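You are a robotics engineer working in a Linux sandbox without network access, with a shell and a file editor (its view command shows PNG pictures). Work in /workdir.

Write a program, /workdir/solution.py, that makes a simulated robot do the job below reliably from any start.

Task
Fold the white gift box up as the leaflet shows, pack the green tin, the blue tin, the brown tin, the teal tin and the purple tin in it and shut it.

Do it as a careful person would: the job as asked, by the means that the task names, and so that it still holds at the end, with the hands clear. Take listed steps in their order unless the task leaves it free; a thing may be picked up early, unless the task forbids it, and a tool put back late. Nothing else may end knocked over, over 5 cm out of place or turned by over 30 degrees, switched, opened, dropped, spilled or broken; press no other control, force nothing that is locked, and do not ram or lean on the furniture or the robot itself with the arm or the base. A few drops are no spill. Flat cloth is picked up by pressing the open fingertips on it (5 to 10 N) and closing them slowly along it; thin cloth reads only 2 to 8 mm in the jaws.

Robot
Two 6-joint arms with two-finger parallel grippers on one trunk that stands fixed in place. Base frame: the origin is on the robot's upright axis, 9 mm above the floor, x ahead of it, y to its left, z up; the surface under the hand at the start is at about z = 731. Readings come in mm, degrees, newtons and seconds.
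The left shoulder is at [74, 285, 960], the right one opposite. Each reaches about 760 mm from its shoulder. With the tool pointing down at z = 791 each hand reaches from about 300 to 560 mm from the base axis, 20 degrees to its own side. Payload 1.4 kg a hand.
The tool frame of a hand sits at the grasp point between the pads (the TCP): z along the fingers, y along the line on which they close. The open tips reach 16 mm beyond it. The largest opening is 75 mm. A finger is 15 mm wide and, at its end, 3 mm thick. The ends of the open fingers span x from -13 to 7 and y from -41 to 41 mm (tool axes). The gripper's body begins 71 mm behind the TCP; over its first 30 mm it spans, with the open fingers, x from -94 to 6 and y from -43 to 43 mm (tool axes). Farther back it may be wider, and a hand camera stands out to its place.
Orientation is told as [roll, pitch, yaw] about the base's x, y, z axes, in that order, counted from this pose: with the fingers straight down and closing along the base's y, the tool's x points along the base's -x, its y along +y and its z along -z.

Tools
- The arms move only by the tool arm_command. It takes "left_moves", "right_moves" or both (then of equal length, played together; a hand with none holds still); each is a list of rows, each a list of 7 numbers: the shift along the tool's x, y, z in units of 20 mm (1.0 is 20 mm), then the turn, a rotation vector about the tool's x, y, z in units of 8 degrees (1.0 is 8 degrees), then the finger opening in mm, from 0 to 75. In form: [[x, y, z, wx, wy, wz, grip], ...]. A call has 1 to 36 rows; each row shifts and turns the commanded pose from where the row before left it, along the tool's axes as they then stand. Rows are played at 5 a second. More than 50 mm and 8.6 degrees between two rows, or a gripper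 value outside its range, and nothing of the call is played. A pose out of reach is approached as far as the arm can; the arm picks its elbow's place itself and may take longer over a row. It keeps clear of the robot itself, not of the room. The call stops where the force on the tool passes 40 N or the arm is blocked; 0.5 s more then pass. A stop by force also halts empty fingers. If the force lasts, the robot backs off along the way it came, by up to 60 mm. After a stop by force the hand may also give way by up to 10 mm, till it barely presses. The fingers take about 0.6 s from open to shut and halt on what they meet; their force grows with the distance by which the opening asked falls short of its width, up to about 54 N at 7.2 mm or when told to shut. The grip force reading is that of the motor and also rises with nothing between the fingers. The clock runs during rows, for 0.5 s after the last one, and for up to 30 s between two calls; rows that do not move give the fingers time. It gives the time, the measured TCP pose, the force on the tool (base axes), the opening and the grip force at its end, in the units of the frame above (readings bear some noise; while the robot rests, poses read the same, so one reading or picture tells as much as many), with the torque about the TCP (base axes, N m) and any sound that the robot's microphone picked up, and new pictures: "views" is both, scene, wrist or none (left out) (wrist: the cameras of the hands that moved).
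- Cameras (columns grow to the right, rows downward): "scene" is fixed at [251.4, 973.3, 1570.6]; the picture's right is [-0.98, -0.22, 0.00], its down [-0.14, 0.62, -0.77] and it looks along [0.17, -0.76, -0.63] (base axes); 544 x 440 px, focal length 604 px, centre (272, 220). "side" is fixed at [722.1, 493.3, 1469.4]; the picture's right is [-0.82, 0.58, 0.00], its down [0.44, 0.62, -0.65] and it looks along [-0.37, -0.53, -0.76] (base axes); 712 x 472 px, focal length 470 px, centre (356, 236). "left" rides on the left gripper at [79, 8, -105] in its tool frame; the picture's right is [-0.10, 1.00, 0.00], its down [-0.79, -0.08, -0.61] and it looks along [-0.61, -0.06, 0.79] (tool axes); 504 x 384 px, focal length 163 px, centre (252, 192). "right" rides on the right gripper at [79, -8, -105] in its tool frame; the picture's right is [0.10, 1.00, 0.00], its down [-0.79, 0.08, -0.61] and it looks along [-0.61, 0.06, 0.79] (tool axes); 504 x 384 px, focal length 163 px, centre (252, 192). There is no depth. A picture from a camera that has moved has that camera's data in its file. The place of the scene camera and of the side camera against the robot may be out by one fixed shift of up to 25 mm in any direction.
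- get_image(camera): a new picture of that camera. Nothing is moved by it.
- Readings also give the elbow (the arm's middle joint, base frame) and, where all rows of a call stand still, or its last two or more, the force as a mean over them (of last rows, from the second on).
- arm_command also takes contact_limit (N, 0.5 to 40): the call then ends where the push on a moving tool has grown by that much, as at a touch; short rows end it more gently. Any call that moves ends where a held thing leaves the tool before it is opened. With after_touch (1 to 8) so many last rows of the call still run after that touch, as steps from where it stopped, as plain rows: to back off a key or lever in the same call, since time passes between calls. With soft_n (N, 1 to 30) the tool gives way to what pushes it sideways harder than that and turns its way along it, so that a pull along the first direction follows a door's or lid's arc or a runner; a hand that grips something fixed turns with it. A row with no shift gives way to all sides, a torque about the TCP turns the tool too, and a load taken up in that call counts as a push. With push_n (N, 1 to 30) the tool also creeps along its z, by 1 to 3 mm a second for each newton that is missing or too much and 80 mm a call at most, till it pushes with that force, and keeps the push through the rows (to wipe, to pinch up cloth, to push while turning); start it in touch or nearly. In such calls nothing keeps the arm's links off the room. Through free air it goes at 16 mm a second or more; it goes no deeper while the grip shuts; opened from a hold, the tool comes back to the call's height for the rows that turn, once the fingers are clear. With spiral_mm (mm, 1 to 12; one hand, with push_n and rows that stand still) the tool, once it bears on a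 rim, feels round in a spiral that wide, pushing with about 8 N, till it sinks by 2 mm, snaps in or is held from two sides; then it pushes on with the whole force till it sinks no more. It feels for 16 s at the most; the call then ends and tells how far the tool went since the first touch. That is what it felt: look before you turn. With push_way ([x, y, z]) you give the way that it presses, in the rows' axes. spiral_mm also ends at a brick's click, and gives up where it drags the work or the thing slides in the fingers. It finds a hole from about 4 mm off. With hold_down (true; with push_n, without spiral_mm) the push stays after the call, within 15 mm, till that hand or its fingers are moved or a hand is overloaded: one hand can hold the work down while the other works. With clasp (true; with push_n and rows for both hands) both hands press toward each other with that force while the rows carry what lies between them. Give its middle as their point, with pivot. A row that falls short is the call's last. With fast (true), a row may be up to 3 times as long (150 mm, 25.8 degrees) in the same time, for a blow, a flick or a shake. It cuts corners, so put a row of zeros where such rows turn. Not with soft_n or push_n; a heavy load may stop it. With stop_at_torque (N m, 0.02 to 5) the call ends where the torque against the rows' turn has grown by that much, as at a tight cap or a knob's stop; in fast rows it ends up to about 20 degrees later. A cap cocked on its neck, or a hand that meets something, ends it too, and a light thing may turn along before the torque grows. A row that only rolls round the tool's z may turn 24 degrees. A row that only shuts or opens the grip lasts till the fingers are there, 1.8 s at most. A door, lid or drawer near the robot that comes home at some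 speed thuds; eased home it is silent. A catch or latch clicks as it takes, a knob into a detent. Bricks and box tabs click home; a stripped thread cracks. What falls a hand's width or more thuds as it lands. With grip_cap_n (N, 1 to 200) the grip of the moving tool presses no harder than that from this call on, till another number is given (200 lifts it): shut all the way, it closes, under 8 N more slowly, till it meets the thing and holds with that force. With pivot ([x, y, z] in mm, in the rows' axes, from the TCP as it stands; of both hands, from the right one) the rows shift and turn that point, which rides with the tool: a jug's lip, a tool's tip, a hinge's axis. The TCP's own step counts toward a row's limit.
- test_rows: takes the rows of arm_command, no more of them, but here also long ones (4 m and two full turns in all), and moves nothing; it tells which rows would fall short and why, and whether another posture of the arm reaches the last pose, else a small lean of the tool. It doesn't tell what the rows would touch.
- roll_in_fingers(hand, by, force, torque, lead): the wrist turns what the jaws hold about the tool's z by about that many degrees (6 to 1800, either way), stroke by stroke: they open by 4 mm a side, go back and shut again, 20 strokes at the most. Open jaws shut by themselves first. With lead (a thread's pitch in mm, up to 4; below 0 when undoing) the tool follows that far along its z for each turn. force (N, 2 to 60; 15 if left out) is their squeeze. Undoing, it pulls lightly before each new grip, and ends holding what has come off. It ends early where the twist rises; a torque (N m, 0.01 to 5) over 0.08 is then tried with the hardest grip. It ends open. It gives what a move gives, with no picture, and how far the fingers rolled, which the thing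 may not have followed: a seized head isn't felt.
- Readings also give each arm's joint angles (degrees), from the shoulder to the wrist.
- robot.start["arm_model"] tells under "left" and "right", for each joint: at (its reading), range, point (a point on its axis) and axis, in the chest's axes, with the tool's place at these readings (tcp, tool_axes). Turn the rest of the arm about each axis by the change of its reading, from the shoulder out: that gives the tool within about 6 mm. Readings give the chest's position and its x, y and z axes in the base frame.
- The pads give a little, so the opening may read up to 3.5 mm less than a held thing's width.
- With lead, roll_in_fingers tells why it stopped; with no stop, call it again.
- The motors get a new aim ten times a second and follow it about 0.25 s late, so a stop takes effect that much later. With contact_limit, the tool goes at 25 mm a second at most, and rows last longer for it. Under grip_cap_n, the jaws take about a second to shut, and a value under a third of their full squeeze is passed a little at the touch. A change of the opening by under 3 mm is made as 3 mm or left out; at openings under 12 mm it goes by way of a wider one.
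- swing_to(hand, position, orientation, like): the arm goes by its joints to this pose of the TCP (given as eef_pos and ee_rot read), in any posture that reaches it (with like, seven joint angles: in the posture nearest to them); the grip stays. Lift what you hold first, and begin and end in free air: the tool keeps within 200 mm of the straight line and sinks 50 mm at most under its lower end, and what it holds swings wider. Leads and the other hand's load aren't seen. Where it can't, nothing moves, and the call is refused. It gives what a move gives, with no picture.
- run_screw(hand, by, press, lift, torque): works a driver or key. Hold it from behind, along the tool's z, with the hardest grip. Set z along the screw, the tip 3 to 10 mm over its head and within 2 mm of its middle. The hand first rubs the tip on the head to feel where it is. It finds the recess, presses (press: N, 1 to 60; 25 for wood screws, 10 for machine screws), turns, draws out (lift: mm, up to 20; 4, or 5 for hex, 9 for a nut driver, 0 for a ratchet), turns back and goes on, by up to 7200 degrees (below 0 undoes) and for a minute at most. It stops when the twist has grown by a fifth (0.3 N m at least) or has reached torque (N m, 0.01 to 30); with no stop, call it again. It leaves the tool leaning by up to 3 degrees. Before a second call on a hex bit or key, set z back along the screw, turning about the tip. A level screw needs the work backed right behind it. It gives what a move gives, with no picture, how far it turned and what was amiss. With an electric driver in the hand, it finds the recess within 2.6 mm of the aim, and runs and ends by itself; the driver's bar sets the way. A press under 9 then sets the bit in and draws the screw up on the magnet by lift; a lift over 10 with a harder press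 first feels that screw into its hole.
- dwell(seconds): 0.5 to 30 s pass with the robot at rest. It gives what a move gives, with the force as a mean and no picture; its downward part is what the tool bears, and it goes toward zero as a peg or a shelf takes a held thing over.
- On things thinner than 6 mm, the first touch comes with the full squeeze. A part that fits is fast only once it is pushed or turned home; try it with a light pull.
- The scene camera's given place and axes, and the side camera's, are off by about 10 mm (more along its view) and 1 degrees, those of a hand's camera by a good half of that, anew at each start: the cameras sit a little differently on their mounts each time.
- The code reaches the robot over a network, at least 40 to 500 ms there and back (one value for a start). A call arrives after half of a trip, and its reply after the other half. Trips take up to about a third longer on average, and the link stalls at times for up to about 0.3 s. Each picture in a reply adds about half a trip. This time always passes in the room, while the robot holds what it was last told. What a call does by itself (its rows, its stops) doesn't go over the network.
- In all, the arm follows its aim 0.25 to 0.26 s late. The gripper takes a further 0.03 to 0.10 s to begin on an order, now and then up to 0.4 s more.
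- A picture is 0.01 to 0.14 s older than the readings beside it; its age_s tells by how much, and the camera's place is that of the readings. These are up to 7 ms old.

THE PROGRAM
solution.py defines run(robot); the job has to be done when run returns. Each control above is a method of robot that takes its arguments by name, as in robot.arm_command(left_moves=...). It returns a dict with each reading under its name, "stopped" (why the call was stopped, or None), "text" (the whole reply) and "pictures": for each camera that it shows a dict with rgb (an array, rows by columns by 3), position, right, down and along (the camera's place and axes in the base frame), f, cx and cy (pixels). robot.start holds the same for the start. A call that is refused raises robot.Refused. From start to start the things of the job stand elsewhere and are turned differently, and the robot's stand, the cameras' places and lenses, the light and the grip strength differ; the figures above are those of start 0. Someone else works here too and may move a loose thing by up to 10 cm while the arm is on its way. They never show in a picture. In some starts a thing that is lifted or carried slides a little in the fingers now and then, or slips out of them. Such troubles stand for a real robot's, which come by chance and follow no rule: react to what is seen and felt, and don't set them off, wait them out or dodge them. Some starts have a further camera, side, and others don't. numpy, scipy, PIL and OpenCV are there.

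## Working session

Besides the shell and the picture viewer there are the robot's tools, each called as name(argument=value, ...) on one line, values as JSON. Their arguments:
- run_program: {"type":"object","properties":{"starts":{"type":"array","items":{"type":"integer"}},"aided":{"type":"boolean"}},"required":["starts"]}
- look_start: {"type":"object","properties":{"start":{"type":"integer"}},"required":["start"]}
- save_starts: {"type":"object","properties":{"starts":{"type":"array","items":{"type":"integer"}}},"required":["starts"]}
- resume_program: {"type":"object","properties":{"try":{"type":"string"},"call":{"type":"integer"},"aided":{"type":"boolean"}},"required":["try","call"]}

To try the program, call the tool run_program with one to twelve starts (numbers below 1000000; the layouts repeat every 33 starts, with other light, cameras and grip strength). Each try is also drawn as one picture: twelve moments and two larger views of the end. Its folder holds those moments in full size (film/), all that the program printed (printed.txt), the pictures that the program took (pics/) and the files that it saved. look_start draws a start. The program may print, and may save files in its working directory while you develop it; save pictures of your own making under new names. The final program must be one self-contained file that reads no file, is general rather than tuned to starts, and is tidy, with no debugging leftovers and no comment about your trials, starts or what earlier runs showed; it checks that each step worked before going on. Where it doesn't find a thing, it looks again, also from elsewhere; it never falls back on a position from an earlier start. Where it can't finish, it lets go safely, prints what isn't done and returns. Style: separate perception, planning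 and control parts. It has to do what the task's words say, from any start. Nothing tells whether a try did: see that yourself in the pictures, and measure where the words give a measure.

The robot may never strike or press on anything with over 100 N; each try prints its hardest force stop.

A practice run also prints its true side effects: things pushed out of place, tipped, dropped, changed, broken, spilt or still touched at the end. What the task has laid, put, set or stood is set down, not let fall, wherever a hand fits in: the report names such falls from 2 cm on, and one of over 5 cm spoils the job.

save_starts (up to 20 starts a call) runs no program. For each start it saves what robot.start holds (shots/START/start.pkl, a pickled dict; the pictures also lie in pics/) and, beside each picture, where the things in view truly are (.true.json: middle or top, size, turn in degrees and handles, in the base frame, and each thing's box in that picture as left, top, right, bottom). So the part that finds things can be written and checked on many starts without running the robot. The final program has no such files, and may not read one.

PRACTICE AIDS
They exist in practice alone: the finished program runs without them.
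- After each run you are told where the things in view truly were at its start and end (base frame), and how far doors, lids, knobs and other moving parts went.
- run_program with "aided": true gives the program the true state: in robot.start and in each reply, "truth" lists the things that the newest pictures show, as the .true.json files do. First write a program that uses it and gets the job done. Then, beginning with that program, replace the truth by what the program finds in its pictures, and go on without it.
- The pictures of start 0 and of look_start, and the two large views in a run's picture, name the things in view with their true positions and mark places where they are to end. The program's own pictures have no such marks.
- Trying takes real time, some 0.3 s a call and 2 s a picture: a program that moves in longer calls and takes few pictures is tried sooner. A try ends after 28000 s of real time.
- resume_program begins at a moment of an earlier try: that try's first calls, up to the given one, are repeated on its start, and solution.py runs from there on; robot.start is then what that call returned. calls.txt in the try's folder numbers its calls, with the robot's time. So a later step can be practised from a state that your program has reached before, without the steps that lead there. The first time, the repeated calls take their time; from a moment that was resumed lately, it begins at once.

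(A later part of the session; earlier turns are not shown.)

```bash
cd /workdir && cat src/e_strokes.py
```

```text
# Strokes. Each function gives the options for the working hand and, where the box has to be
# held, for the other one. Card keeps only two thirds of a bend, so folds are overbent and held.

SET_TIME, SIDE_PUSH, SIDE_PLACES = 10, 6.5, (-60, -30, 0, 30, 60)
OPPOSITE = {"side+": "side-", "side-": "side+"}


def press_marks(point, spot, gap, force, clear_of=({},)):
    """Come down on a point and bear on it while the creases take these angles."""
    down = Mark(point, spot, gap, stride=5)
    return ([down.but(point=down.point + 18 * EZ, stride=15), down]
            + ending([down.but(force=-load * EZ) for load in (3, 6)], "feel" if point[2] == CARD else None)
            + [down.but(force=-load * EZ) for load in np.linspace(6, force, 4)[1:]]
            + [down.but(force=-force * EZ, angles=angles) for angles in clear_of])


def holds(points, gap, force, touching, clear_of=({},), facings=range(-120, 141, 20), cost=lambda x, y: 0.0):
    """Ways to pin a flat panel to the bench with the fingertips."""
    poses = attitudes(facings, (0, 20, 35, 48), (0,) if gap else (-25, -12, 0, 12, 25))
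    return [Option(press_marks((x, y, CARD), (5 if gap else 2, 0, FINGER_END), gap, force, clear_of), poses, touching,
                   cost(x, y), y=y, away=(0, 0, 72)) for x, y in points]


def tray_holds(force, clear_of=({},), cost=lambda x, y: 0.0):
    return holds(product((-45, 0, 45), (-45, -20, 10, 35)), 0, force, ["floor"], clear_of, range(-90, 121, 30), cost)


def out_of_line(choice, helper):
    return (abs(choice.y - helper.y) / 80) ** 3


def pad_options(script, axis, **details):
    """Strokes for the pad of the outer finger, with the jaws lying across a crease."""
    options = []
    for way in (1, -1):
        poses = attitudes(azimuth(way * axis) + vec(0, -12, 12), (0, 15, 30, 42), [-6 * way],
                          lambda facing, pitch, _: (pitch / 80) ** 2 + abs(facing - azimuth(way * axis)) / 30)
        side = np.sign(poses[0][0][:, 1] @ np.cross(EZ, axis))
        options.append(Option(script(side), poses, script=partial(script, side), **details))
    return options


def edge_lift(pivot, axis, length, push, top, side, skew=0.0):
    """Press a pad against an edge that lies flat and raise it by friction, which leaves a crease
    bent a little: enough for a finger to get under its panel afterwards."""
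    def at(radius, angle, inward=0.0, upward=0.0, above=0.0):
        out, up = turn(axis, angle) @ np.cross(EZ, axis), turn(axis, angle) @ EZ
        return Mark(pivot + radius * out + above * EZ, finger_spot(side, 70, 4), 70,
                    inward * (skew / 245 * EY - out) + upward * up)

    angles = np.r_[1, np.linspace(3, top, int(length * np.radians(top) / 12) + 4)]
    return ([at(length + 8, 0, above=height).but(stride=15) for height in (18, 9, 4, 0)]
            + ending([at(length + 8, 0, 0, -down) for down in (3, 6)], "feel")
            + ending([at(length + 8, 0, 0, -3), at(length + 3, 0, 1, -3), at(length, 0, push / 2, -3)], 0.5)
            + [at(length, 0, push, -down).but(then=0.5) for down in (3, 0)]
            + ending([at(length, angle, push, 200 / length * min(1, angle / 12)) for angle in angles], 8)
            + [at(length, angle, 0.7 * push) for angle in angles[:1:-2]]
            + [at(length + 14, 3), at(length + 14, 3, above=60)])


def side_mark(name, y, side, skew, angle, force=0.0, out=0.0, above=0.0, down=0.0, deeper=0.0):
    """The outer finger's pad against a side wall."""
    panel = PANELS[name]
    outward = np.cross(EZ, panel.axis)
    lap, gap = np.interp(angle, (30, 80), (9, 12 + deeper)), np.interp(angle, (30, 90), (65, 25))
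    edge = turn(panel.axis, angle) @ ((43.5 - lap * (angle >= 90)) * outward - 1.5 * EZ) - lap * (angle < 90) * EZ
    point = np.maximum(panel.hinge + y * EY + edge, (-1e3, -1e3, 0)) + out * outward + above * EZ
    return Mark(point, finger_spot(side, gap, 4), gap, angles={name: angle},
                force=force * (turn(panel.axis, max(angle, 75)) @ EZ + skew / 200 * EY) - down * EZ)


def sweep_marks(at, first, goal):
    down = 3 * (at(first).point[2] < 3)
    return ([at(first, out=11, above=height).but(stride=15) for height in (25, 12, 4, 0)]
            + ending([at(first, out=11, down=force) for force in (3, 6)], "feel") * bool(down)
            + [at(first, out=11, down=down)] + [at(first, force, down=down) for force in (1, SIDE_PUSH / 2, SIDE_PUSH)]
            + [at(angle, SIDE_PUSH + 1.5 * (angle > 85)).but(then="settle" if angle > 70 else None)
               for angle in np.linspace(first, goal, max(0, int((goal - first) / 11)) + 2)[1:]])


def pinch_lift(name, first, y, side, skew=0.0):
    """Stand a loosened side wall up, pinch it and lift the floor by it about the opposite crease."""
    panel = PANELS[name]
    marks = sweep_marks(partial(side_mark, name, y, side, skew, deeper=7), first, 80)

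    def at(tilt, gap=CARD, above=0.0):
        foot = panel.hinge * (-1, 1, 1) + turn(panel.axis, tilt) @ (panel.hinge * (2, 0, 0))
        return Mark(foot + (0, y, 24 + above), (4, 0, FINGER_END), gap, min(1, tilt / 12) * turn(panel.axis, tilt) @ EZ,
                    shut=gap == CARD, angles={name: 84})

    tilts = np.linspace(0, 50, 9)
    return (marks + ending([at(0)] * 3, "gripped") + ending([at(tilt) for tilt in tilts], SET_TIME)
            + [at(tilt) for tilt in tilts[::-1]] + [at(0, 70)] * 2 + [at(0, 70, 50)])


def loosen_side(name, angles):
    """Pin a side wall and tilt the rest of the blank up about its crease."""
    panel, opposite = PANELS[name], OPPOSITE[name]
    options = [option for y in SIDE_PLACES for option in pad_options(
        partial(pinch_lift, opposite, angles[opposite], y) if angles[opposite] > 6 else
        partial(edge_lift, vec(panel.hinge[0], y, 0), -panel.axis, 226.5, 8.5, 43), -panel.axis, y=y)]
    return options, holds([(np.sign(panel.hinge[0]) * 110, y) for y in SIDE_PLACES], 20, 20, PANELS,
                          facings=(-120, -90, -60, -30, 30, 60, 90, 120), cost=lambda x, y: (y / 150) ** 2), out_of_line


def raise_side(name, angles):
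    """Sweep a side wall in over the floor; farther if it has been swept before."""
    goal = 165 if angles[name] > 72 else 158

    def script(y, side, skew=0.0):
        at = partial(side_mark, name, y, side, skew)
        return (ending(sweep_marks(at, angles[name], goal), SET_TIME)
                + [at(angle, SIDE_PUSH * max(0, 1 - k / 5)) for k, angle in enumerate(np.linspace(goal, 72, 8))]
                + [at(72, above=45)])

    options = [option for y in SIDE_PLACES for option in pad_options(partial(script, y), PANELS[name].axis, y=y)]
    low = angles[OPPOSITE[name]] < 30
    points = product(-np.sign(PANELS[name].hinge[0]) * (vec(78) if low else vec(62, 48)), SIDE_PLACES)
    return options, holds(points, 20, 20, ["floor"] + [OPPOSITE[name]] * int(low), [{name: 90}],
                          (-120, -90, -60, -40, 40, 60, 90, 120)), out_of_line


def fold_ear(name, angles, goal=135):
    """Push an ear round with the shut fingertips."""
    panel, first = PANELS[name], max(angles[name], 0)
    across, along = np.sign(panel.hinge[:2])

    def at(angle, force=0.0, out=0.0, above=0.0):
        frame = panel_frames({**angles, name: angle})[name]
        point, face = apply(frame, panel.hinge + 39 * np.cross(EZ, panel.axis) - 1.5 * EZ), frame[:3, 2]
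        point[2] = np.interp(angle, (20, 70), (10, 20)) + above
        return Mark(point - out * face, TIPS, 0, force * face, angles={name: angle}, against=face)

    marks = ([at(first, out=12).but(stride=15)] + ending([at(angle, 1) for angle in np.linspace(first, goal, 12)], 8)
             + [at(angle) for angle in np.linspace(goal, 65, 6)] + [at(65, above=55)])
    turns, costs = attitudes(along * np.arange(15, 136, 15), (15, 0, -15, -30),
                             cost=lambda facing, pitch, _: (pitch / 50) ** 2 + ((abs(facing) - 90) / 100) ** 2)
    poses = np.concatenate([turn(EY, across * lean) @ turns for lean in (0, 15)]), np.r_[costs + 0.3, costs]
    return [Option(marks, poses)], holds(product((-40, 0), (-160, -115, 0, 115, 160)), 60, 16,
                                         ["floor", "front", "rim", "inner", "back", "lid"],
                                         cost=lambda x, y: abs(y + 115 * along) / 600 + abs(x) / 400)


def floor_holds():
    return holds([(0, y) for y in (30, 45, 60)], 40, 25, ["floor", "back", "lid"])


def loosen_front(_):
    return pad_options(partial(edge_lift, vec(0, -HALF_DEPTH, 0), -EX, 90.5, 6, 45), -EX), floor_holds()


def roll_front(angles):
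    """Raise the front wall, roll its top and inner wall over the ears and clasp the two walls."""
    lean, radius, rolled = 25, 34, angles["rim"] + 0.8 * angles["inner"]

    def script(x, side):
        def at(inward, height, lean, gap=0.0, force=(0, 0), then=None, **bent):
            return Mark((x, inward - HALF_DEPTH, height), finger_spot(side, gap, -1), gap, (0, *force),
                        swing=turn(EX, lean), angles=bent, stride=30 if gap else 10, then=then)

        def behind_hem(front, out, force):
            edge, inside = apply(panel_frames({**angles, "front": front})["inner"], [(0, -187, 0), (0, -176, 0)])
            return at(inside[1] + HALF_DEPTH - out, max(1, inside[2] if rolled > 40 else edge[2] - 16), lean, 0,
                      (force, 0), front=front)

        marks = [behind_hem(angles["front"], 24, 0).but(then="settle")]
        marks += [behind_hem(angle, 3, 2.5) for angle in np.linspace(angles["front"], 90, 5)]
        for angle in range(10 * int(np.clip(rolled, 10, 90) / 10), 91, 10):
            inward = radius * sin(angle) - 4 * cos(angle)
            marks.append(at(inward, 45 + radius * cos(angle) + 1.5 * sin(angle), lean, inward + 22,
                            (4.5 * cos(angle), -5.5 * sin(angle)), "settle" if angle % 30 == 0 else None, front=90, rim=angle))
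        marks += [at(np.interp(z, (30, 46), (30, radius)), z, np.interp(z, (18, 38), (0, lean)),
                     np.interp(z, (32, 46), (36, radius + 22)),
                     (np.interp(z, (34, 46), (2, 0)), -np.interp(z, (10, 35), (3, 7))), "settle" if z % 9 == 1 else None,
                     front=90, rim=90, inner=azimuth((radius - 6.8, 46.5 - z))) for z in range(43, 9, -3)]
        return marks + [at(gap - 1.5, 10, 0, gap, (1, -2), front=90, rim=90, inner=90) for gap in (28, 23, 18, 14, 10, 10)]

    return [Option(script(x, side), attitudes([facing], (0, 10, 20, 32, 42), cost=lambda _, pitch, __: ((pitch - 20) / 50) ** 2),
                   hover=100) for x in (-45, 45) for facing, side in ((0, 1), (180, -1))], floor_holds()


def press_rim():
    """Press the top of the front wall down till the tabs click into the floor."""
    poses = attitudes(range(-120, 121, 20), (-30, -15, 0, 15, 30), range(-36, 37, 12),
                      lambda _, pitch, roll: (pitch / 35) ** 2 + (roll / 35) ** 2)

    def script(x):
        def at(height, force=0.0, stride=4):
            return Mark((x, -92, height), TIPS, 0, -force * EZ, angles=dict(front=90, rim=90, inner=90), stride=stride)

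        return ([at(60, stride=15).but(then="settle")] + ending([at(48, force) for force in np.arange(0, 30.1, 1.5)], 8)
                + [at(48, force) for force in (24, 18, 12, 6, 0)] + [at(100, stride=20)])

    return [Option(script(x), poses, hover=90) for x in (-70, -45, 45, 70)]


def loosen_lid(_):
    script = partial(edge_lift, vec(0, HALF_DEPTH, 0), EX, 261.5, 3.5, 42)
    return pad_options(script, EX), tray_holds(25, cost=lambda x, y: ((y - 40) / 120) ** 2 + (x / 120) ** 2)


def raise_back(angles):
    """Scoop the flap up, pinch it and pull the back wall upright by the lid."""
    b0, l0 = angles["back"], angles["lid"]

    def script(x, side):
        def at(back, lid, gap, pull=0.0, lean=45.0, lap=28, aside=0):
            edge = apply(panel_frames(dict(back=back, lid=lid))["lid"], (x, 358, 0))
            chord = unit(edge - (x, HALF_DEPTH, 0))
            return Mark(edge, finger_spot(side, gap - 2 * aside, 2, FINGER_END - lap), gap,
                        pull * chord + (not aside) * np.cross(EX, chord), swing=turn(EX, -lean),
                        angles=dict(back=back, lid=lid), shut=gap == CARD, stride=15)

        b1, l1 = max(13, b0), max(32, l0)
        lean = 90 - b1 - l1
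        marks = [at(b0, l0, 60, 0, lean, -35, 22), at(b0, l0, 60, 0, lean, aside=8)]
        marks += [at(*row, 0, lean) for row in (*np.linspace((b0, l0, 60), (b1, l1, 40), 4),
                                                *np.linspace((b1, l1, 30), (b1, l1, 4), 4))]
        marks += ending([at(b1, l1, CARD, 0, lean)] * 2, "gripped")
        pulled = [(b1 + 1, 31, 2), (b1 + 3, 30, 3)] + [(back, 28, 4) for back in np.linspace(b1 + 7, 92, 14)]
        marks += ending([at(back, lid, CARD, pull, 90 - lid - back * 8 / 9) for back, lid, pull in pulled], SET_TIME)
        marks += [at(back, lid, CARD, 0, 90 - back - lid) for back, lid in np.linspace((85, 28), (45, 21), 7)]
        return marks + [at(45, 21, 30, 0, 24, lap, 13) for lap in (28, -25)]

    options = [Option(script(x, side), attitudes([facing], (0, 15, 25, 32, 40)), cost=abs(x) / 100)
               for x in (-35, 0, 35) for facing, side in ((0, 1), (180, -1))]
    return options, tray_holds(28, [dict(back=90, lid=33)], lambda x, y: ((y - 40) / 80) ** 2)


def twist_marks(name, angles, point, first, goal, rise, torque, way_in, ignoring=None):
    """Pinch a panel of the lid and turn it about its crease, while the lid comes up by `rise` degrees."""
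    def at(angle, risen=0.0, gap=CARD, out=0.0, lag=0.0, twisting=0.0):
        bent = {"back": angles["back"] + 0.4 * risen, "lid": angles["lid"] + 0.6 * risen, name: angle - lag}
        axes = panel_frames({**bent, name: angle})[name][:3, :3]
        return Mark(apply(panel_frames(bent)[name], point), (0, 0, FINGER_END + out), gap, swing=axes, shut=gap == CARD,
                    angles={**bent, **(ignoring or {})}, torque=twisting * axes @ PANELS[name].axis, stride=12)

    ahead, rest = first - angles[name], 0.6 * goal
    return ([at(first, gap=60, out=way_in, lag=ahead), at(first, gap=60, lag=ahead).but(then="settle")]
            + [at(first, gap=CARD + 45 * share, lag=ahead * share) for share in np.linspace(1, 0.1, 6)]
            + ending([at(first)] * 2, "gripped")
            + ending([at(*row, twisting=torque) for row in np.linspace((first, 0), (goal, rise), 20)], SET_TIME)
            + [at(*row) for row in np.linspace((goal, rise), (rest, 0), 8)]
            + [at(rest, gap=24), at(rest, gap=24, out=way_in + 5)])


def pinch_attitudes(ways_in, inward, cost):
    """Hands that come along these ways in a panel's plane with their cameras toward `inward`."""
    turns = [np.column_stack([x, np.cross(z, x), z]) for z in ways_in for x in (np.cross(EZ, z), np.cross(z, EZ))
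             if x @ inward > -0.6]
    return np.array(turns), np.array([cost(axes[:, 2]) for axes in turns])


def fold_wing(name, angles, goal=158):
    outward = np.cross(EZ, PANELS[name].axis)
    poses = pinch_attitudes([-cos(slant) * EY - sin(slant) * outward for slant in range(10, 41, 5)], -outward,
                            lambda z: (z @ outward + 0.47) ** 2 * 5)
    point = (WING_HINGE + 25) * outward + vec(0, LID_HINGE + 150, CARD / 2)
    return [Option(twist_marks(name, angles, point, angles[name] + ahead, goal, rise, 0.2, 75, {"flap": -40}), poses,
                   cost=ahead / 100 + 0.2 * (rise == 0)) for ahead in (0, 25, 50) for rise in (0, 15, 30)], tray_holds(15)


def fold_flap(angles, goal=112):
    options = []
    for end, ahead in product((-1, 0, 1), (0, 20, 40, 55)):
        slants = range(10, 61, 10) if end else range(50, 131, 10)
        poses = pinch_attitudes([-cos(slant) * (end or 1) * EX - sin(slant) * EY for slant in slants], -EY, lambda z: 0)
        point = vec(48 * end, FLAP_HINGE + (18 if end else 12), CARD / 2)
        options.append(Option(twist_marks("flap", angles, point, angles["flap"] + ahead, goal, 4, 0.1, 45), poses,
                              cost=ahead / 100))
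    return options, tray_holds(15)


def push_lid(angles):
    """Push the lid over from behind, ending with one finger on the back wall and one on the lid."""
    def at(back, lid, along, force, gap=0, out=0):
        frame = panel_frames(dict(back=back, lid=lid))["lid"]
        return Mark(apply(frame, (0, LID_HINGE + along, -out)), (-1, -gap / 2 - 1, FINGER_END), gap, force * frame[:3, 2],
                    angles=dict(back=back, lid=lid), stride=12)

    rows = [(60, 26, 165, 0.5), (72, 30, 100, 1, 30), (82, 32, 60, 1.5, 50), (90, 42, 42, 2, 50), (90, 55, 40, 3, 50)]
    rows = [row for row in rows[:-1] if row[0] + row[1] > angles["back"] + angles["lid"]] + rows[-1:]
    first = at(angles["back"], angles["lid"], rows[0][2], 0, *rows[0][4:], out=22)
    poses = attitudes((-12, 0, 12), (0, 15, 30), [-50], lambda facing, pitch, _: abs(facing) / 30 + (pitch / 80) ** 2)
    return [Option([first] + [at(*row) for row in rows], poses, away=(0, 45, 25))]


def tuck_flap():
    """Bring the lid down with the upper finger while the lower one pushes the flap in behind the
    front wall, then press the lid's front edge home with both."""
    def at(lid, short, gap, lean=30, inward=0.0, down=1.0):
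        bent = dict(back=90, lid=lid)
        return Mark(apply(panel_frames(bent)["lid"], (0, FLAP_HINGE - short, 0)), finger_spot(1, gap, -1), gap,
                    (0, inward, -down), swing=turn(EX, lean), angles=bent, stride=10, support=lid < 70)

    rows = [(35, 30, 70, 30, 0, 0), (50, 30, 70), (60, 30, 70), (66, 30, 70),
            *np.linspace((72, 28, 70, 30, 0), (72, 25, 32, 30, 3), 8), (84, 25, 32, 30, 3, 2), (85, 25, 40, 15, 0, 2),
            (86, 25, 50, 0, 0, 2), (86, 22, 50, -15, 0, 2), (87, 16, 0, -15, 0, 2),
            *[(90, 13, 0, 0, 0, force) for force in (3, 5, 7, 9, 12)]]
    marks = ending([at(*row) for row in rows], SET_TIME)
    marks += [at(90, 13, 0, 0, 0, force) for force in (8, 4, 0)] + [at(72, 13, 0, 0, 0, 0)]
    return [Option(marks, attitudes([0], (0, 15, 30), cost=lambda _, pitch, __: (pitch / 40) ** 2))]


def shut_lid(angles):
    return tuck_flap(), push_lid(angles)


def slide_marks(point, gap, force, slide, moves_box):
    """Bear on a thing with the fingertips and slide it over the bench."""
    marks = press_marks(point, (4, 0, FINGER_END), gap, force)
    carries = [blend(np.eye(4), slide, share) for share in np.linspace(0, 1, 14)]
    drag = 0.28 * force * unit(apply(slide, point) - point)

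    def at(carry, load, above=0):
        moved = dict(carry=carry, point=point + above * EZ) if moves_box else dict(point=apply(carry, point + above * EZ))
        return marks[-1].but(force=load, stride=12, **moved)

    return (marks + [at(carry, drag - force * EZ) for carry in carries]
            + [at(slide, -force * share * EZ) for share in (1, 0.5, 0)] + [at(slide, 0 * EZ, 60)])


def slide_blank(slide):
    """One hand on the lid and one on the front end slide the flat blank."""
    poses = attitudes(range(-60, 91, 15), (0, 20, 35, 46), cost=lambda _, pitch, __: (pitch / 50) ** 2)
    flat = ["floor", "front", "rim", "inner", "back", "lid"]
    return [[Option(slide_marks(vec(x, y, CARD), 50, 6, slide, True), poses, flat, abs(x) / 150)
             for x in (-45, 0, 45) for y in places] for places in ((-165, -118, -50), (180, 240, 295))]


def carry_tray(slide):
    """Take the tray by a wall and move it."""
    def script(x, y, thickness):
        def at(height, gap, share=0.0, shut=False):
            return Mark((x, y, height), (0, 0, FINGER_END), gap, shut=shut, carry=blend(np.eye(4), slide, share), stride=20)

        return ([at(18, 40).but(then="settle"), at(18, thickness)] + ending([at(18, thickness, 0, True)] * 2, "gripped")
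                + [at(21, thickness, share, True) for share in np.linspace(0, 1, 12)]
                + [at(18, thickness, 1, True)] * 2 + [at(18, 40, 1), at(95, 40, 1)])

    walls = [(x, -93, 10, (0, 180), 0.3) for x in (-30, 0, 30)]
    walls += [(side * HALF_WIDTH, y, CARD, (90, -90), 0) for side in (1, -1) for y in (-40, 0)]
    return [Option(script(x, y, thickness), attitudes(facings, (0, 15, 30, 42)), cost=cost, hover=90)
            for x, y, thickness, facings, cost in walls]


def carry_tin(start, goal, over_wall):
    """Take a tin from one place of its foot to another, keeping it level and low."""
    def script(turned, start):
        def at(share, height, gap, stride=30):
            return Mark(start + share * (goal - start) + (16 + height) * EZ, (-2, 0, 8), gap,
                        swing=turn(EZ, share * turned), stride=stride)

        def height(share):
            near = np.abs(start + share * (goal - start))[:2].max() < HALF_DEPTH + 85
            return 12 + (WALL + CARD if near and over_wall else TIN_HEIGHT)

        return ([at(0, 28, OPEN).but(then="settle"), at(0, 0, OPEN, 12), at(0, 0, 54, 12)]
                + ending([at(0, 0, 44)] * 3, "gripped")
                + ending([at(share, height(share), 44) for share in np.linspace(0, 1, 13)] + [at(1, 32, 44)], "settle")
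                + ending([at(1, 8, 44, 12), at(1, -1, 44, 4)], "gripped") + [at(1, 0, 60)] * 2 + [at(1, 75, 60, 20)])

    poses = attitudes(range(-120, 121, 15), (-15, 0, 15, 30, 42))
    return [Option(script(turned, start), poses, ["floor"], abs(turned) / 200, hover=90, goal=goal,
                   script=partial(script, turned)) for turned in (0, -40, 40, -80, 80)]


def drag_tin(start, shift, cost):
    """Draw a tin that is too far off for a grip nearer by its top."""
    def script(short, start):
        return slide_marks(start + TIN_HEIGHT * EZ + short * unit(shift), 20, 5, pose(None, shift), False)

    poses = attitudes(range(-60, 61, 10), (15, 30, 42, 50, 55), (-12, 0, 12))
    return [Option(script(short, start), poses, ["floor"], cost + short / 10, hover=60, goal=start + shift,
                   script=partial(script, short)) for short in (3, 10)]
```

```bash
cd /workdir && cat src/e_plan.py src/f_ctl.py
```

```text
# ---------------------------------------------------------------------------
# Planning
# ---------------------------------------------------------------------------

class Trouble(Exception):
    """A step can't be carried out."""


class OutOfReach(Trouble):
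    """There is no room or reach for a step as things stand."""


class Aim:
    """Where a tool truly is to be, its opening, and the force (N) and torque (N m) that its fingertips exert."""

    def __init__(self, tool, gap, force=(0, 0, 0), torque=(0, 0, 0), shut=False, stride=30):
        self.tool, self.gap, self.force, self.torque = tool, gap, vec(*force), vec(*torque)
        self.shut, self.stride = shut, stride

    def opening(self):
        return 0.0 if self.shut else np.clip(self.gap, 0, OPEN)

    def toward(self, other, share):
        return Aim(blend(self.tool, other.tool, share), self.gap + share * (other.gap - self.gap),
                   self.force + share * (other.force - self.force), self.torque + share * (other.torque - self.torque),
                   other.shut, other.stride)

    def placed(self, frame):
        return Aim(frame @ self.tool, self.gap, frame[:3, :3] @ self.force, frame[:3, :3] @ self.torque,
                   self.shut, self.stride)


class Mark:
    """One moment of a stroke, in box axes: a spot of the hand lies on a point, the hand is swung
    from the attitude that the planner picks for the stroke, and some creases have new angles.
    `carry` is how far the box has been moved by then, `stride` the longest step on the way there,
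    and `then` what follows: so many seconds of rest, "settle", "feel" or "gripped"."""

    SHUT_TIPS = np.array([(x, side * y, z) for side in (1, -1)
                          for x, y, z in ((5.7, 2, FINGER_END), (-8, 2, FINGER_END), (6.5, 4.5, 0), (-20, 4.5, 0))])

    def __init__(self, point, spot, gap, force=(0, 0, 0), **more):
        self.point, self.spot, self.gap, self.force = vec(*point), vec(*spot), gap, vec(*force)
        self.swing, self.carry, self.torque, self.angles = np.eye(3), np.eye(4), np.zeros(3), {}
        self.shut, self.against, self.stride, self.then, self.support = False, None, 30, None, True
        vars(self).update(more)

    def but(self, **changes):
        return Mark(**{**vars(self), **changes})

    def tools(self, attitudes):
        tools = np.zeros(attitudes.shape[:-2] + (4, 4))
        tools[..., :3, :3] = self.swing @ attitudes
        tools[..., :3, 3] = self.point - tools[..., :3, :3] @ self.spot
        tools[..., 3, 3] = 1
        if self.against is not None:
            bulge = (self.against @ tools[..., :3, :3] @ (self.SHUT_TIPS - self.spot).T).max(-1)
            tools[..., :3, 3] -= bulge[..., None] * self.against
        return self.carry @ tools

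    def aim(self, attitude):
        return Aim(self.tools(attitude), self.gap, self.force, self.torque, self.shut, self.stride)


def ending(marks, then):
    return marks[:-1] + [marks[-1].but(then=then)]


class Option:
    """One way to make a stroke: its marks, the attitudes to choose from (with what each costs),
    and the panels that the fingers may come close to. It begins at least at the height `hover`,
    and its key marks are the ones checked for room."""

    def __init__(self, marks, attitudes, touching=tuple(PANELS), cost=0.0, hover=75, **details):
        self.hover = marks[0].but(point=np.maximum(marks[0].point, (-1e4, -1e4, hover)), stride=30, then=None)
        self.marks, self.touching, self.details = marks, touching, {"away": None, **details}
        self.attitudes, self.costs = attitudes[0], attitudes[1] + cost
        marks = [self.hover] + marks
        traits = np.array([np.r_[apply(mark.carry, mark.point) - mark.spot, 4 * mark.force, mark.gap / 2,
                                 130 * (mark.carry[:3, :3] @ mark.swing).ravel()] for mark in marks])
        self.keys = [marks[index] for index in corners_of(traits, 14)]


def corners_of(line, tolerance):
    """Indices of the points that a polyline needs to keep its shape."""
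    if len(line) < 3:
        return list(range(len(line)))
    chord, offsets = line[-1] - line[0], line - line[0]
    strays = np.linalg.norm(offsets - np.clip(offsets @ chord / (chord @ chord + 1e-9), 0, 1)[:, None] * chord, axis=1)
    split = strays.argmax() if strays.max() > tolerance else len(line) // 2
    if strays.max() <= tolerance and np.linalg.norm(chord[:3]) < 80:
        return [0, len(line) - 1]
    return corners_of(line[:split + 1], tolerance)[:-1] + [split + k for k in corners_of(line[split:], tolerance)]


def attitudes(facings, pitches, rolls=(0,), cost=lambda facing, pitch, roll: (pitch / 80) ** 2 + (roll / 60) ** 2):
    grid = [(facing, pitch, roll) for facing in facings for pitch in pitches for roll in rolls]
    turns = Rotation.from_euler("ZXY", [(facing, roll, -pitch) for facing, pitch, roll in grid], degrees=True)
    return turns.as_matrix() @ np.diag([-1.0, 1, -1]), np.array([cost(*angles) for angles in grid])


def block_distance(points, low, high):
    return np.linalg.norm(np.maximum(0, np.maximum(low - points, points - high)), axis=-1)


def sphere_gaps(centres, radii, others):
    """Least gap between each set of spheres and the other spheres (x, y, z, radius)."""
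    if not len(others):
        return np.full(centres.shape[:-2], 1e3)
    squares = (centres ** 2).sum(-1)[..., None] - 2 * centres @ others[:, :3].T + (others[:, :3] ** 2).sum(1)
    return (np.sqrt(np.maximum(squares, 0)) - radii[:, None] - others[:, 3]).min((-1, -2))


class Planner:
    """Picks hand attitudes and ways that stay in reach and clear of the robot, the room and the box."""

    TRUNK = [(vec(-160, -450, 800), vec(160, 450, 850)), (vec(-80, -25, 0), vec(-15, 25, 1500)),
             (vec(0, 245, 850), vec(120, 355, 1005)), (vec(0, -355, 850), vec(120, -245, 1005))]
    ARMS_APART, MOST_GIVE = 12, 21
    TRAVEL_ROOM = {"reach": 0, "box": 26, "bench": 26, "trunk": 6, "tins": 22, "things": 16, "other arm": 10}

    def __init__(self, scene, without=(), box=None, angles=None):
        self.estimator, self.arms, self.bench, self.setbacks = scene.estimator, scene.estimator.arms, scene.bench, scene.setbacks
        self.tins = tin_spheres(scene.tins(without))
        self.box = self.estimator.box() if box is None else box
        self.angles = self.estimator.angles() if angles is None else angles

    def commands(self, hand, tools, mark=None):
        """The poses that have to be commanded, which are what the robot checks against itself."""
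        arm, joints = self.arms[hand], self.estimator.readings_for(hand, tools)
        if mark:
            joints = joints + arm.give(joints, self.box[:3, :3] @ mark.force, self.box[:3, :3] @ mark.torque)
        return arm.chain(joints)[0]

    def spheres(self, hand, commands, tools):
        """The room that an arm takes up, where it is commanded to be and where it is."""
        (commanded, actual), radii = self.arms[hand].hull(np.array([commands, tools]), OPEN)
        centres = np.concatenate([commanded, actual], -2)
        return np.concatenate([centres, np.r_[radii, radii - 8][:, None] + 0 * centres[..., :1]], -1)

    def clearances(self, hand, tools, gap, mark=None, touching=(), others=()):
        """How far (mm) tool poses stay from each kind of hindrance."""
        arm, commands = self.arms[hand], self.commands(hand, tools, mark)
        centres, radii = arm.hull(tools, gap)
        depth = arm.hand_hull(gap)[:, 2]
        count, bulky = len(depth), depth < (-35 if touching else 50)
        frames, to_box = panel_frames({**self.angles, **(mark.angles if mark else {})}), np.full(len(tools), 1e3)
        for name, panel in PANELS.items():
            local = apply(inverse(self.box @ (mark.carry if mark else np.eye(4)) @ frames[name]), centres)
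            gaps = block_distance(local, panel.outline.min(0), panel.outline.max(0)) - np.minimum(radii, 42) - CARD / 2
            if name in touching:
                gaps[:, np.flatnonzero(~bulky)] = 1e3
            to_box = np.minimum(to_box, gaps.min(1))
        checked = arm.hull(commands, OPEN)[0]
        own = np.linalg.norm(checked[:, :count, None] - checked[:, None, -4:], axis=-1) - radii[:count, None] - radii[-4:]
        trunk = [(block_distance(checked, *block) - radii)[:, :count + 3].min(1) for block in self.TRUNK]
        pressing = mark is not None and mark.force[2] < 0 and mark.point[2] < 10
        (joints, margins), readings = arm.solve(np.array([tools, commands])), self.estimator.readings_for(hand, tools)
        return {"edge": self.bench.inset(tools[:, :3] @ (*TIPS, 1)) - 8 + 1e3 * (not pressing),
                "reach": np.minimum(margins.min(0) - 2, 4 * (self.MOST_GIVE - np.abs(joints[1] - readings).max(-1))),
                "box": to_box,
                "bench": (centres[..., 2] - radii)[:, np.flatnonzero(bulky)].min(1) - self.box[2, 3] - 2,
                "trunk": np.min(trunk + [own.min((1, 2))], 0) - 12,
                "tins": sphere_gaps(centres[:, :count], radii[:count], self.tins) - 2,
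                "things": (self.bench.room(centres) - np.minimum(radii, 42)).min(1) - 2,
                "other arm": sphere_gaps(checked, radii, others) - self.ARMS_APART}

    @staticmethod
    def strain(clearances):
        """A cost that grows as clearances shrink, and steeply where they are used up."""
        scales = {"edge": 5, "reach": 6, "box": 4, "bench": 4, "trunk": 10, "tins": 6, "things": 8, "other arm": 14}
        return sum(np.exp(-np.maximum(gap, 0) / scales[kind]) + np.maximum(-gap, 0) for kind, gap in clearances.items())

    def misgivings(self, hand, tools):
        """A cost for strokes that begin much like one that has gone wrong."""
        return sum(1.5 * np.exp(-(((tools - tool)[:, :3] / (0.5, 0.5, 0.5, 60)) ** 2).sum((1, 2)))
                   for name, tool in self.setbacks if name == hand)

    def rank(self, options, hands=HANDS, others=None, keep=40):
        """The best choices of option, hand and attitude, cheapest first."""
        choices = []
        for option, hand in product(options, hands):
            tools = np.array([self.box @ mark.tools(option.attitudes) for mark in option.keys])
            alive, least = np.flatnonzero(self.arms[hand].solve(tools)[1].min(0) > 2), {}
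            for mark, at_mark in zip(option.keys, tools):
                if len(alive):
                    here = self.clearances(hand, at_mark[alive], mark.gap, mark, option.touching,
                                           (others or {}).get(hand, ()))
                    fair = np.min(list(here.values()), 0) > -6
                    least = {kind: np.minimum(gap, least.get(kind, gap))[fair] for kind, gap in here.items()}
                    alive = alive[fair]
            if len(alive):
                total = option.costs[alive] + self.strain(least) + self.misgivings(hand, tools[0, alive])
                choices += [SimpleNamespace(hand=hand, attitude=option.attitudes[alive[k]], cost=total[k],
                                            hover=option.hover, marks=option.marks, keys=option.keys,
                                            tools=tools[:, alive[k]],
                                            least={kind: gap[k] for kind, gap in least.items()},  # DEV
                                            **option.details) for k in np.argsort(total)[:keep]]
        return sorted(choices, key=lambda choice: choice.cost)

    def best(self, options, hands=HANDS, others=None):
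        choices = self.rank(options, hands, others, keep=1)
        if not choices:
            raise OutOfReach("no hand can get there")
        return choices[0]

    def best_pair(self, options, helpers, mismatch=lambda choice, helper: 0.0):
        """The cheapest pair of a stroke and a helping pose of the other hand that keep clear of each other;
        gives the two and their cost."""
        choices, helping, best = self.rank(options, keep=6), self.rank(helpers), (None, None, 14)
        for hand, other in (HANDS, HANDS[::-1]):
            mates = [helper for helper in helping if helper.hand == other][:400]
            if not mates:
                continue
            tools = np.array([mate.tools[-1] for mate in mates])
            hulls = self.spheres(other, self.commands(other, tools, mates[0].marks[-1]), tools)
            for choice in [choice for choice in choices if choice.hand == hand][:40]:
                total = choice.cost + np.array([mate.cost + mismatch(choice, mate) for mate in mates])
                alive, gaps = np.arange(len(mates)), np.full(len(mates), 1e3)
                for tool, mark in zip(choice.tools[::-1], choice.keys[::-1]):
                    alive = alive[(total + self.strain({"other arm": gaps}))[alive] < best[2] - 0.03]
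                    if len(alive):
                        spheres = np.column_stack(self.arms[hand].hull(self.commands(hand, tool, mark), OPEN))
                        gaps[alive] = np.minimum(gaps[alive], sphere_gaps(hulls[alive, :, :3], hulls[0, :, 3], spheres)
                                                 - self.ARMS_APART)
                total += self.strain({"other arm": gaps})
                if len(alive) and total[alive].min() < best[2]:
                    index = alive[total[alive].argmin()]
                    choice.least["other arm"] = gaps[index]  # DEV
                    best = (choice, mates[index], total[index])
        if best[0] is None:
            raise OutOfReach("the two hands can't get there together")
        return best

    def way(self, hand, start, goal, gap, others):
        """Tool poses along a clear way between two poses, straight in joint space between a few corners."""
        arm, random = self.arms[hand], np.random.default_rng(0)
        first, last = arm.solve(start)[0], arm.solve(goal)[0]

        def rate(corners):
            corners = [first, *corners, last]
            joints = np.vstack([np.linspace(a, b, int(np.abs((b - a) * (1, 1, 1, 0.6, 0.5, 0.3)).max() / 1.5) + 2)[1:]
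                                for a, b in zip(corners, corners[1:])])
            tools = arm.chain(joints)[0]
            gone = np.cumsum(np.linalg.norm(np.diff(np.vstack([first, joints]), axis=0), axis=1))
            share = np.minimum(1, np.minimum(gone, gone[-1] - gone) / 14)
            gaps = self.clearances(hand, tools, gap, others=others)
            nearer_end = (gone > gone[-1] / 2).astype(int)
            short = sum(np.maximum(0, room - (1 - share) * np.maximum(0, room + 2 - ends[kind][nearer_end]) - gaps[kind])
                        for kind, room in self.TRAVEL_ROOM.items())
            return short.max() + 0.1 * short.mean() + gone[-1] / 60, short.max(), corners[1:-1], tools

        def raised(tool, height):
            return np.clip(arm.solve(pose(None, (0, 0, height)) @ tool)[0], *inside)

        ends = self.clearances(hand, np.array([start, goal]), gap, others=others)
        if min(gaps[1] for gaps in ends.values()) < -12:
            raise Trouble(f"the {hand} hand has no room")
        inside = arm.limits[:, 0] + 6, arm.limits[:, 1] - 6
        best = rate([])
        if best[1] > 1:
            top = max(start[2, 3], goal[2, 3])
            best = min([best] + [rate([raised(start, level - start[2, 3]), raised(goal, level - goal[2, 3])])
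                                 for level in top + vec(0, 30, 70, 130)], key=lambda rated: rated[0])
        for attempt in range(400):
            if best[1] < 2 + attempt / 50:
                return best[3]
            corners = best[2] or [first + (last - first) * share for share in (0.3, 0.7)]
            size = random.choice([3, 8, 20]) * vec(1, 1, 1, 1.3, 1.3, 2)
            shared = random.normal(size=6) * size
            best = min(best, rate([np.clip(corner + shared * random.integers(2) + 0.5 * random.normal(size=6) * size,
                                           *inside) for corner in corners]), key=lambda rated: rated[0])
        raise Trouble(f"the {hand} hand has no clear way")

# ---------------------------------------------------------------------------
# Control
# ---------------------------------------------------------------------------

class Rig:
    """Turns aims into rows, making up for the arms' errors, friction and softness."""

    def __init__(self, robot):
        self.robot, self.reply, self.clicks = robot, robot.start, 0
        self.arms = {name: ArmModel(name, robot.start) for name in HANDS}
        self.estimator = Estimator(self.arms)
        self.commanded = {name: tool_reading(self.reply, name) for name in HANDS}
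        self.lag = {name: np.zeros(6) for name in HANDS}
        self.trim = {name: np.zeros(6) for name in HANDS}
        self.aim = {name: Aim(self.tool(name), self.gap(name)) for name in HANDS}
        self.wanted = {name: self.joints(name) for name in HANDS}

    def load(self, name):
        """Torques (N m) that bear on the joints, from how far they trail their commands."""
        read, commanded = self.arms[name].solve(np.array([tool_reading(self.reply, name), self.commanded[name]]))[0]
        return ArmModel.STIFFNESS * (read - commanded)

    def joints(self, name):
        return self.arms[name].solve(tool_reading(self.reply, name))[0] + ArmModel.FLEX * self.load(name)

    def tool(self, name):
        return self.estimator.tool(name, self.joints(name))

    def gap(self, name):
        return self.reply[name + "_finger_gap"]

    def force(self, name):
        """The force on the fingertips that best explains the load on the joints."""
        arm, weights = self.arms[name], 1 / (ArmModel.FRICTION * ArmModel.STIFFNESS)
        rates = arm.levers(self.joints(name))[0]
        return np.linalg.lstsq(rates * weights[:, None], self.load(name) * weights, rcond=None)[0]

    def view(self, camera):
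        pictures = self.reply.get("pictures") or {}
        if camera not in pictures:
            pictures = self.robot.get_image(camera=camera)["pictures"]
        return View(camera, pictures[camera], {name: self.joints(name) for name in HANDS},
                    {name: self.gap(name) for name in HANDS})

    def _command_for(self, name, aim):
        arm, joints = self.arms[name], self.estimator.readings_for(name, aim.tool)
        travel = joints - self.wanted[name]
        self.wanted[name] = joints
        self.lag[name] = np.clip(self.lag[name] + travel / 0.3, -1, 1)
        self.trim[name] *= np.exp(-np.abs(travel).max() / 10)
        return arm.chain(joints + arm.FRICTION * self.lag[name] + self.trim[name]
                         + arm.give(joints, aim.force, aim.torque))[0]

    def _send(self, orders):
        """Play orders, each a commanded pose and an opening for each moving hand. Gives those that a stop left over."""
        moves, poses, before = {}, dict(self.commanded), {name: self.joints(name) for name in orders[0]}
        for order in orders:
            for name, (there, gap) in order.items():
                here, poses[name] = poses[name], there
                row = [*apply(inverse(here), there[:3, 3]) / 20, *rotation_between(here, there) / 8, gap]
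                moves.setdefault(name + "_moves", []).append([float(value) for value in row])
        verdict = self.robot.test_rows(**moves)["text"]
        if "would fall short" in verdict:
            raise self._broken_off(verdict)
        self.reply, self.commanded = self.robot.arm_command(**moves), poses
        self.clicks += self.reply["text"].count("click")
        for name, joints in before.items():
            self.estimator.arm_moved(name, np.abs(self.joints(name) - joints).max())
        if not self.reply["stopped"]:
            return []
        idle = {name: (self.commanded[name], self.aim[name].opening()) for name in HANDS}
        self.commanded = {name: tool_reading(self.reply, name) for name in HANDS}
        row = re.search(r"row (\d+)", self.reply["stopped"])
        return [{**idle, **order} for order in orders[min(int(row[1]) if row else 36, len(orders)) - 1:]]

    def _broken_off(self, reason):
        """Take the hands' present state as their aims."""
        self.aim = {name: Aim(self.tool(name), self.gap(name), self.force(name), shut=self.gap(name) < CARD)
                    for name in HANDS}
        self.trim = {name: np.zeros(6) for name in HANDS}
        return Trouble(reason)

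    @staticmethod
    def _eased(poses, order, millimetres):
        """Orders that lead from these poses to an order in small enough steps."""
        count = max(steps_between(poses[name], goal, millimetres, 8.4) for name, (goal, _) in order.items())
        return [{name: (blend(poses[name], goal, k / count), gap) for name, (goal, gap) in order.items()}
                for k in range(1, count + 1)]

    def play(self, paths, holding=False):
        """Lead each hand through its aims. Card that slides between the fingers is reported
        as a lost load, which only counts when `holding`."""
        orders, poses = [], dict(self.commanded)
        for leg in range(max(map(len, paths.values()))):
            ends = {name: path[min(leg, len(path) - 1)] for name, path in paths.items()}
            count = max(max(steps_between(self.aim[name].tool, end.tool, end.stride, 7.5),
                            int(np.ceil(abs(end.gap - self.aim[name].gap) / end.stride))) for name, end in ends.items())
            for k in range(1, count + 1):
                aims = {name: self.aim[name].toward(end, k / count) for name, end in ends.items()}
                order = {name: (self._command_for(name, aim), aim.opening()) for name, aim in aims.items()}
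                orders += self._eased(poses, order, 48)
                poses.update({name: goal for name, (goal, _) in order.items()})
            self.aim.update(ends)
        stops = 0
        while orders:
            rest, orders = self._send(orders[:36]), orders[36:]
            if rest:
                stops += 1
                if holding or stops > 6 or "held thing" not in self.reply["stopped"]:
                    raise self._broken_off(self.reply["stopped"])
                orders = self._eased(self.commanded, rest[0], 20) + [{**rest[0], **order} for order in rest[1:] + orders]

    def wait(self, seconds):
        self.reply = self.robot.dwell(seconds=seconds)

    def miss(self, name):
        return apply(self.aim[name].tool, (0, 0, FINGER_END)) - apply(self.tool(name), (0, 0, FINGER_END))

    def settle(self, name, tolerance=1.5, tries=3):
        """Take out what friction has left between a free hand and its aim."""
        for _ in range(tries):
            if np.linalg.norm(self.miss(name)) < tolerance:
                return
            self.trim[name] += 0.7 * np.clip(self.wanted[name] - self.joints(name), -2, 2)
            self.play({name: [self.aim[name]]})
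```

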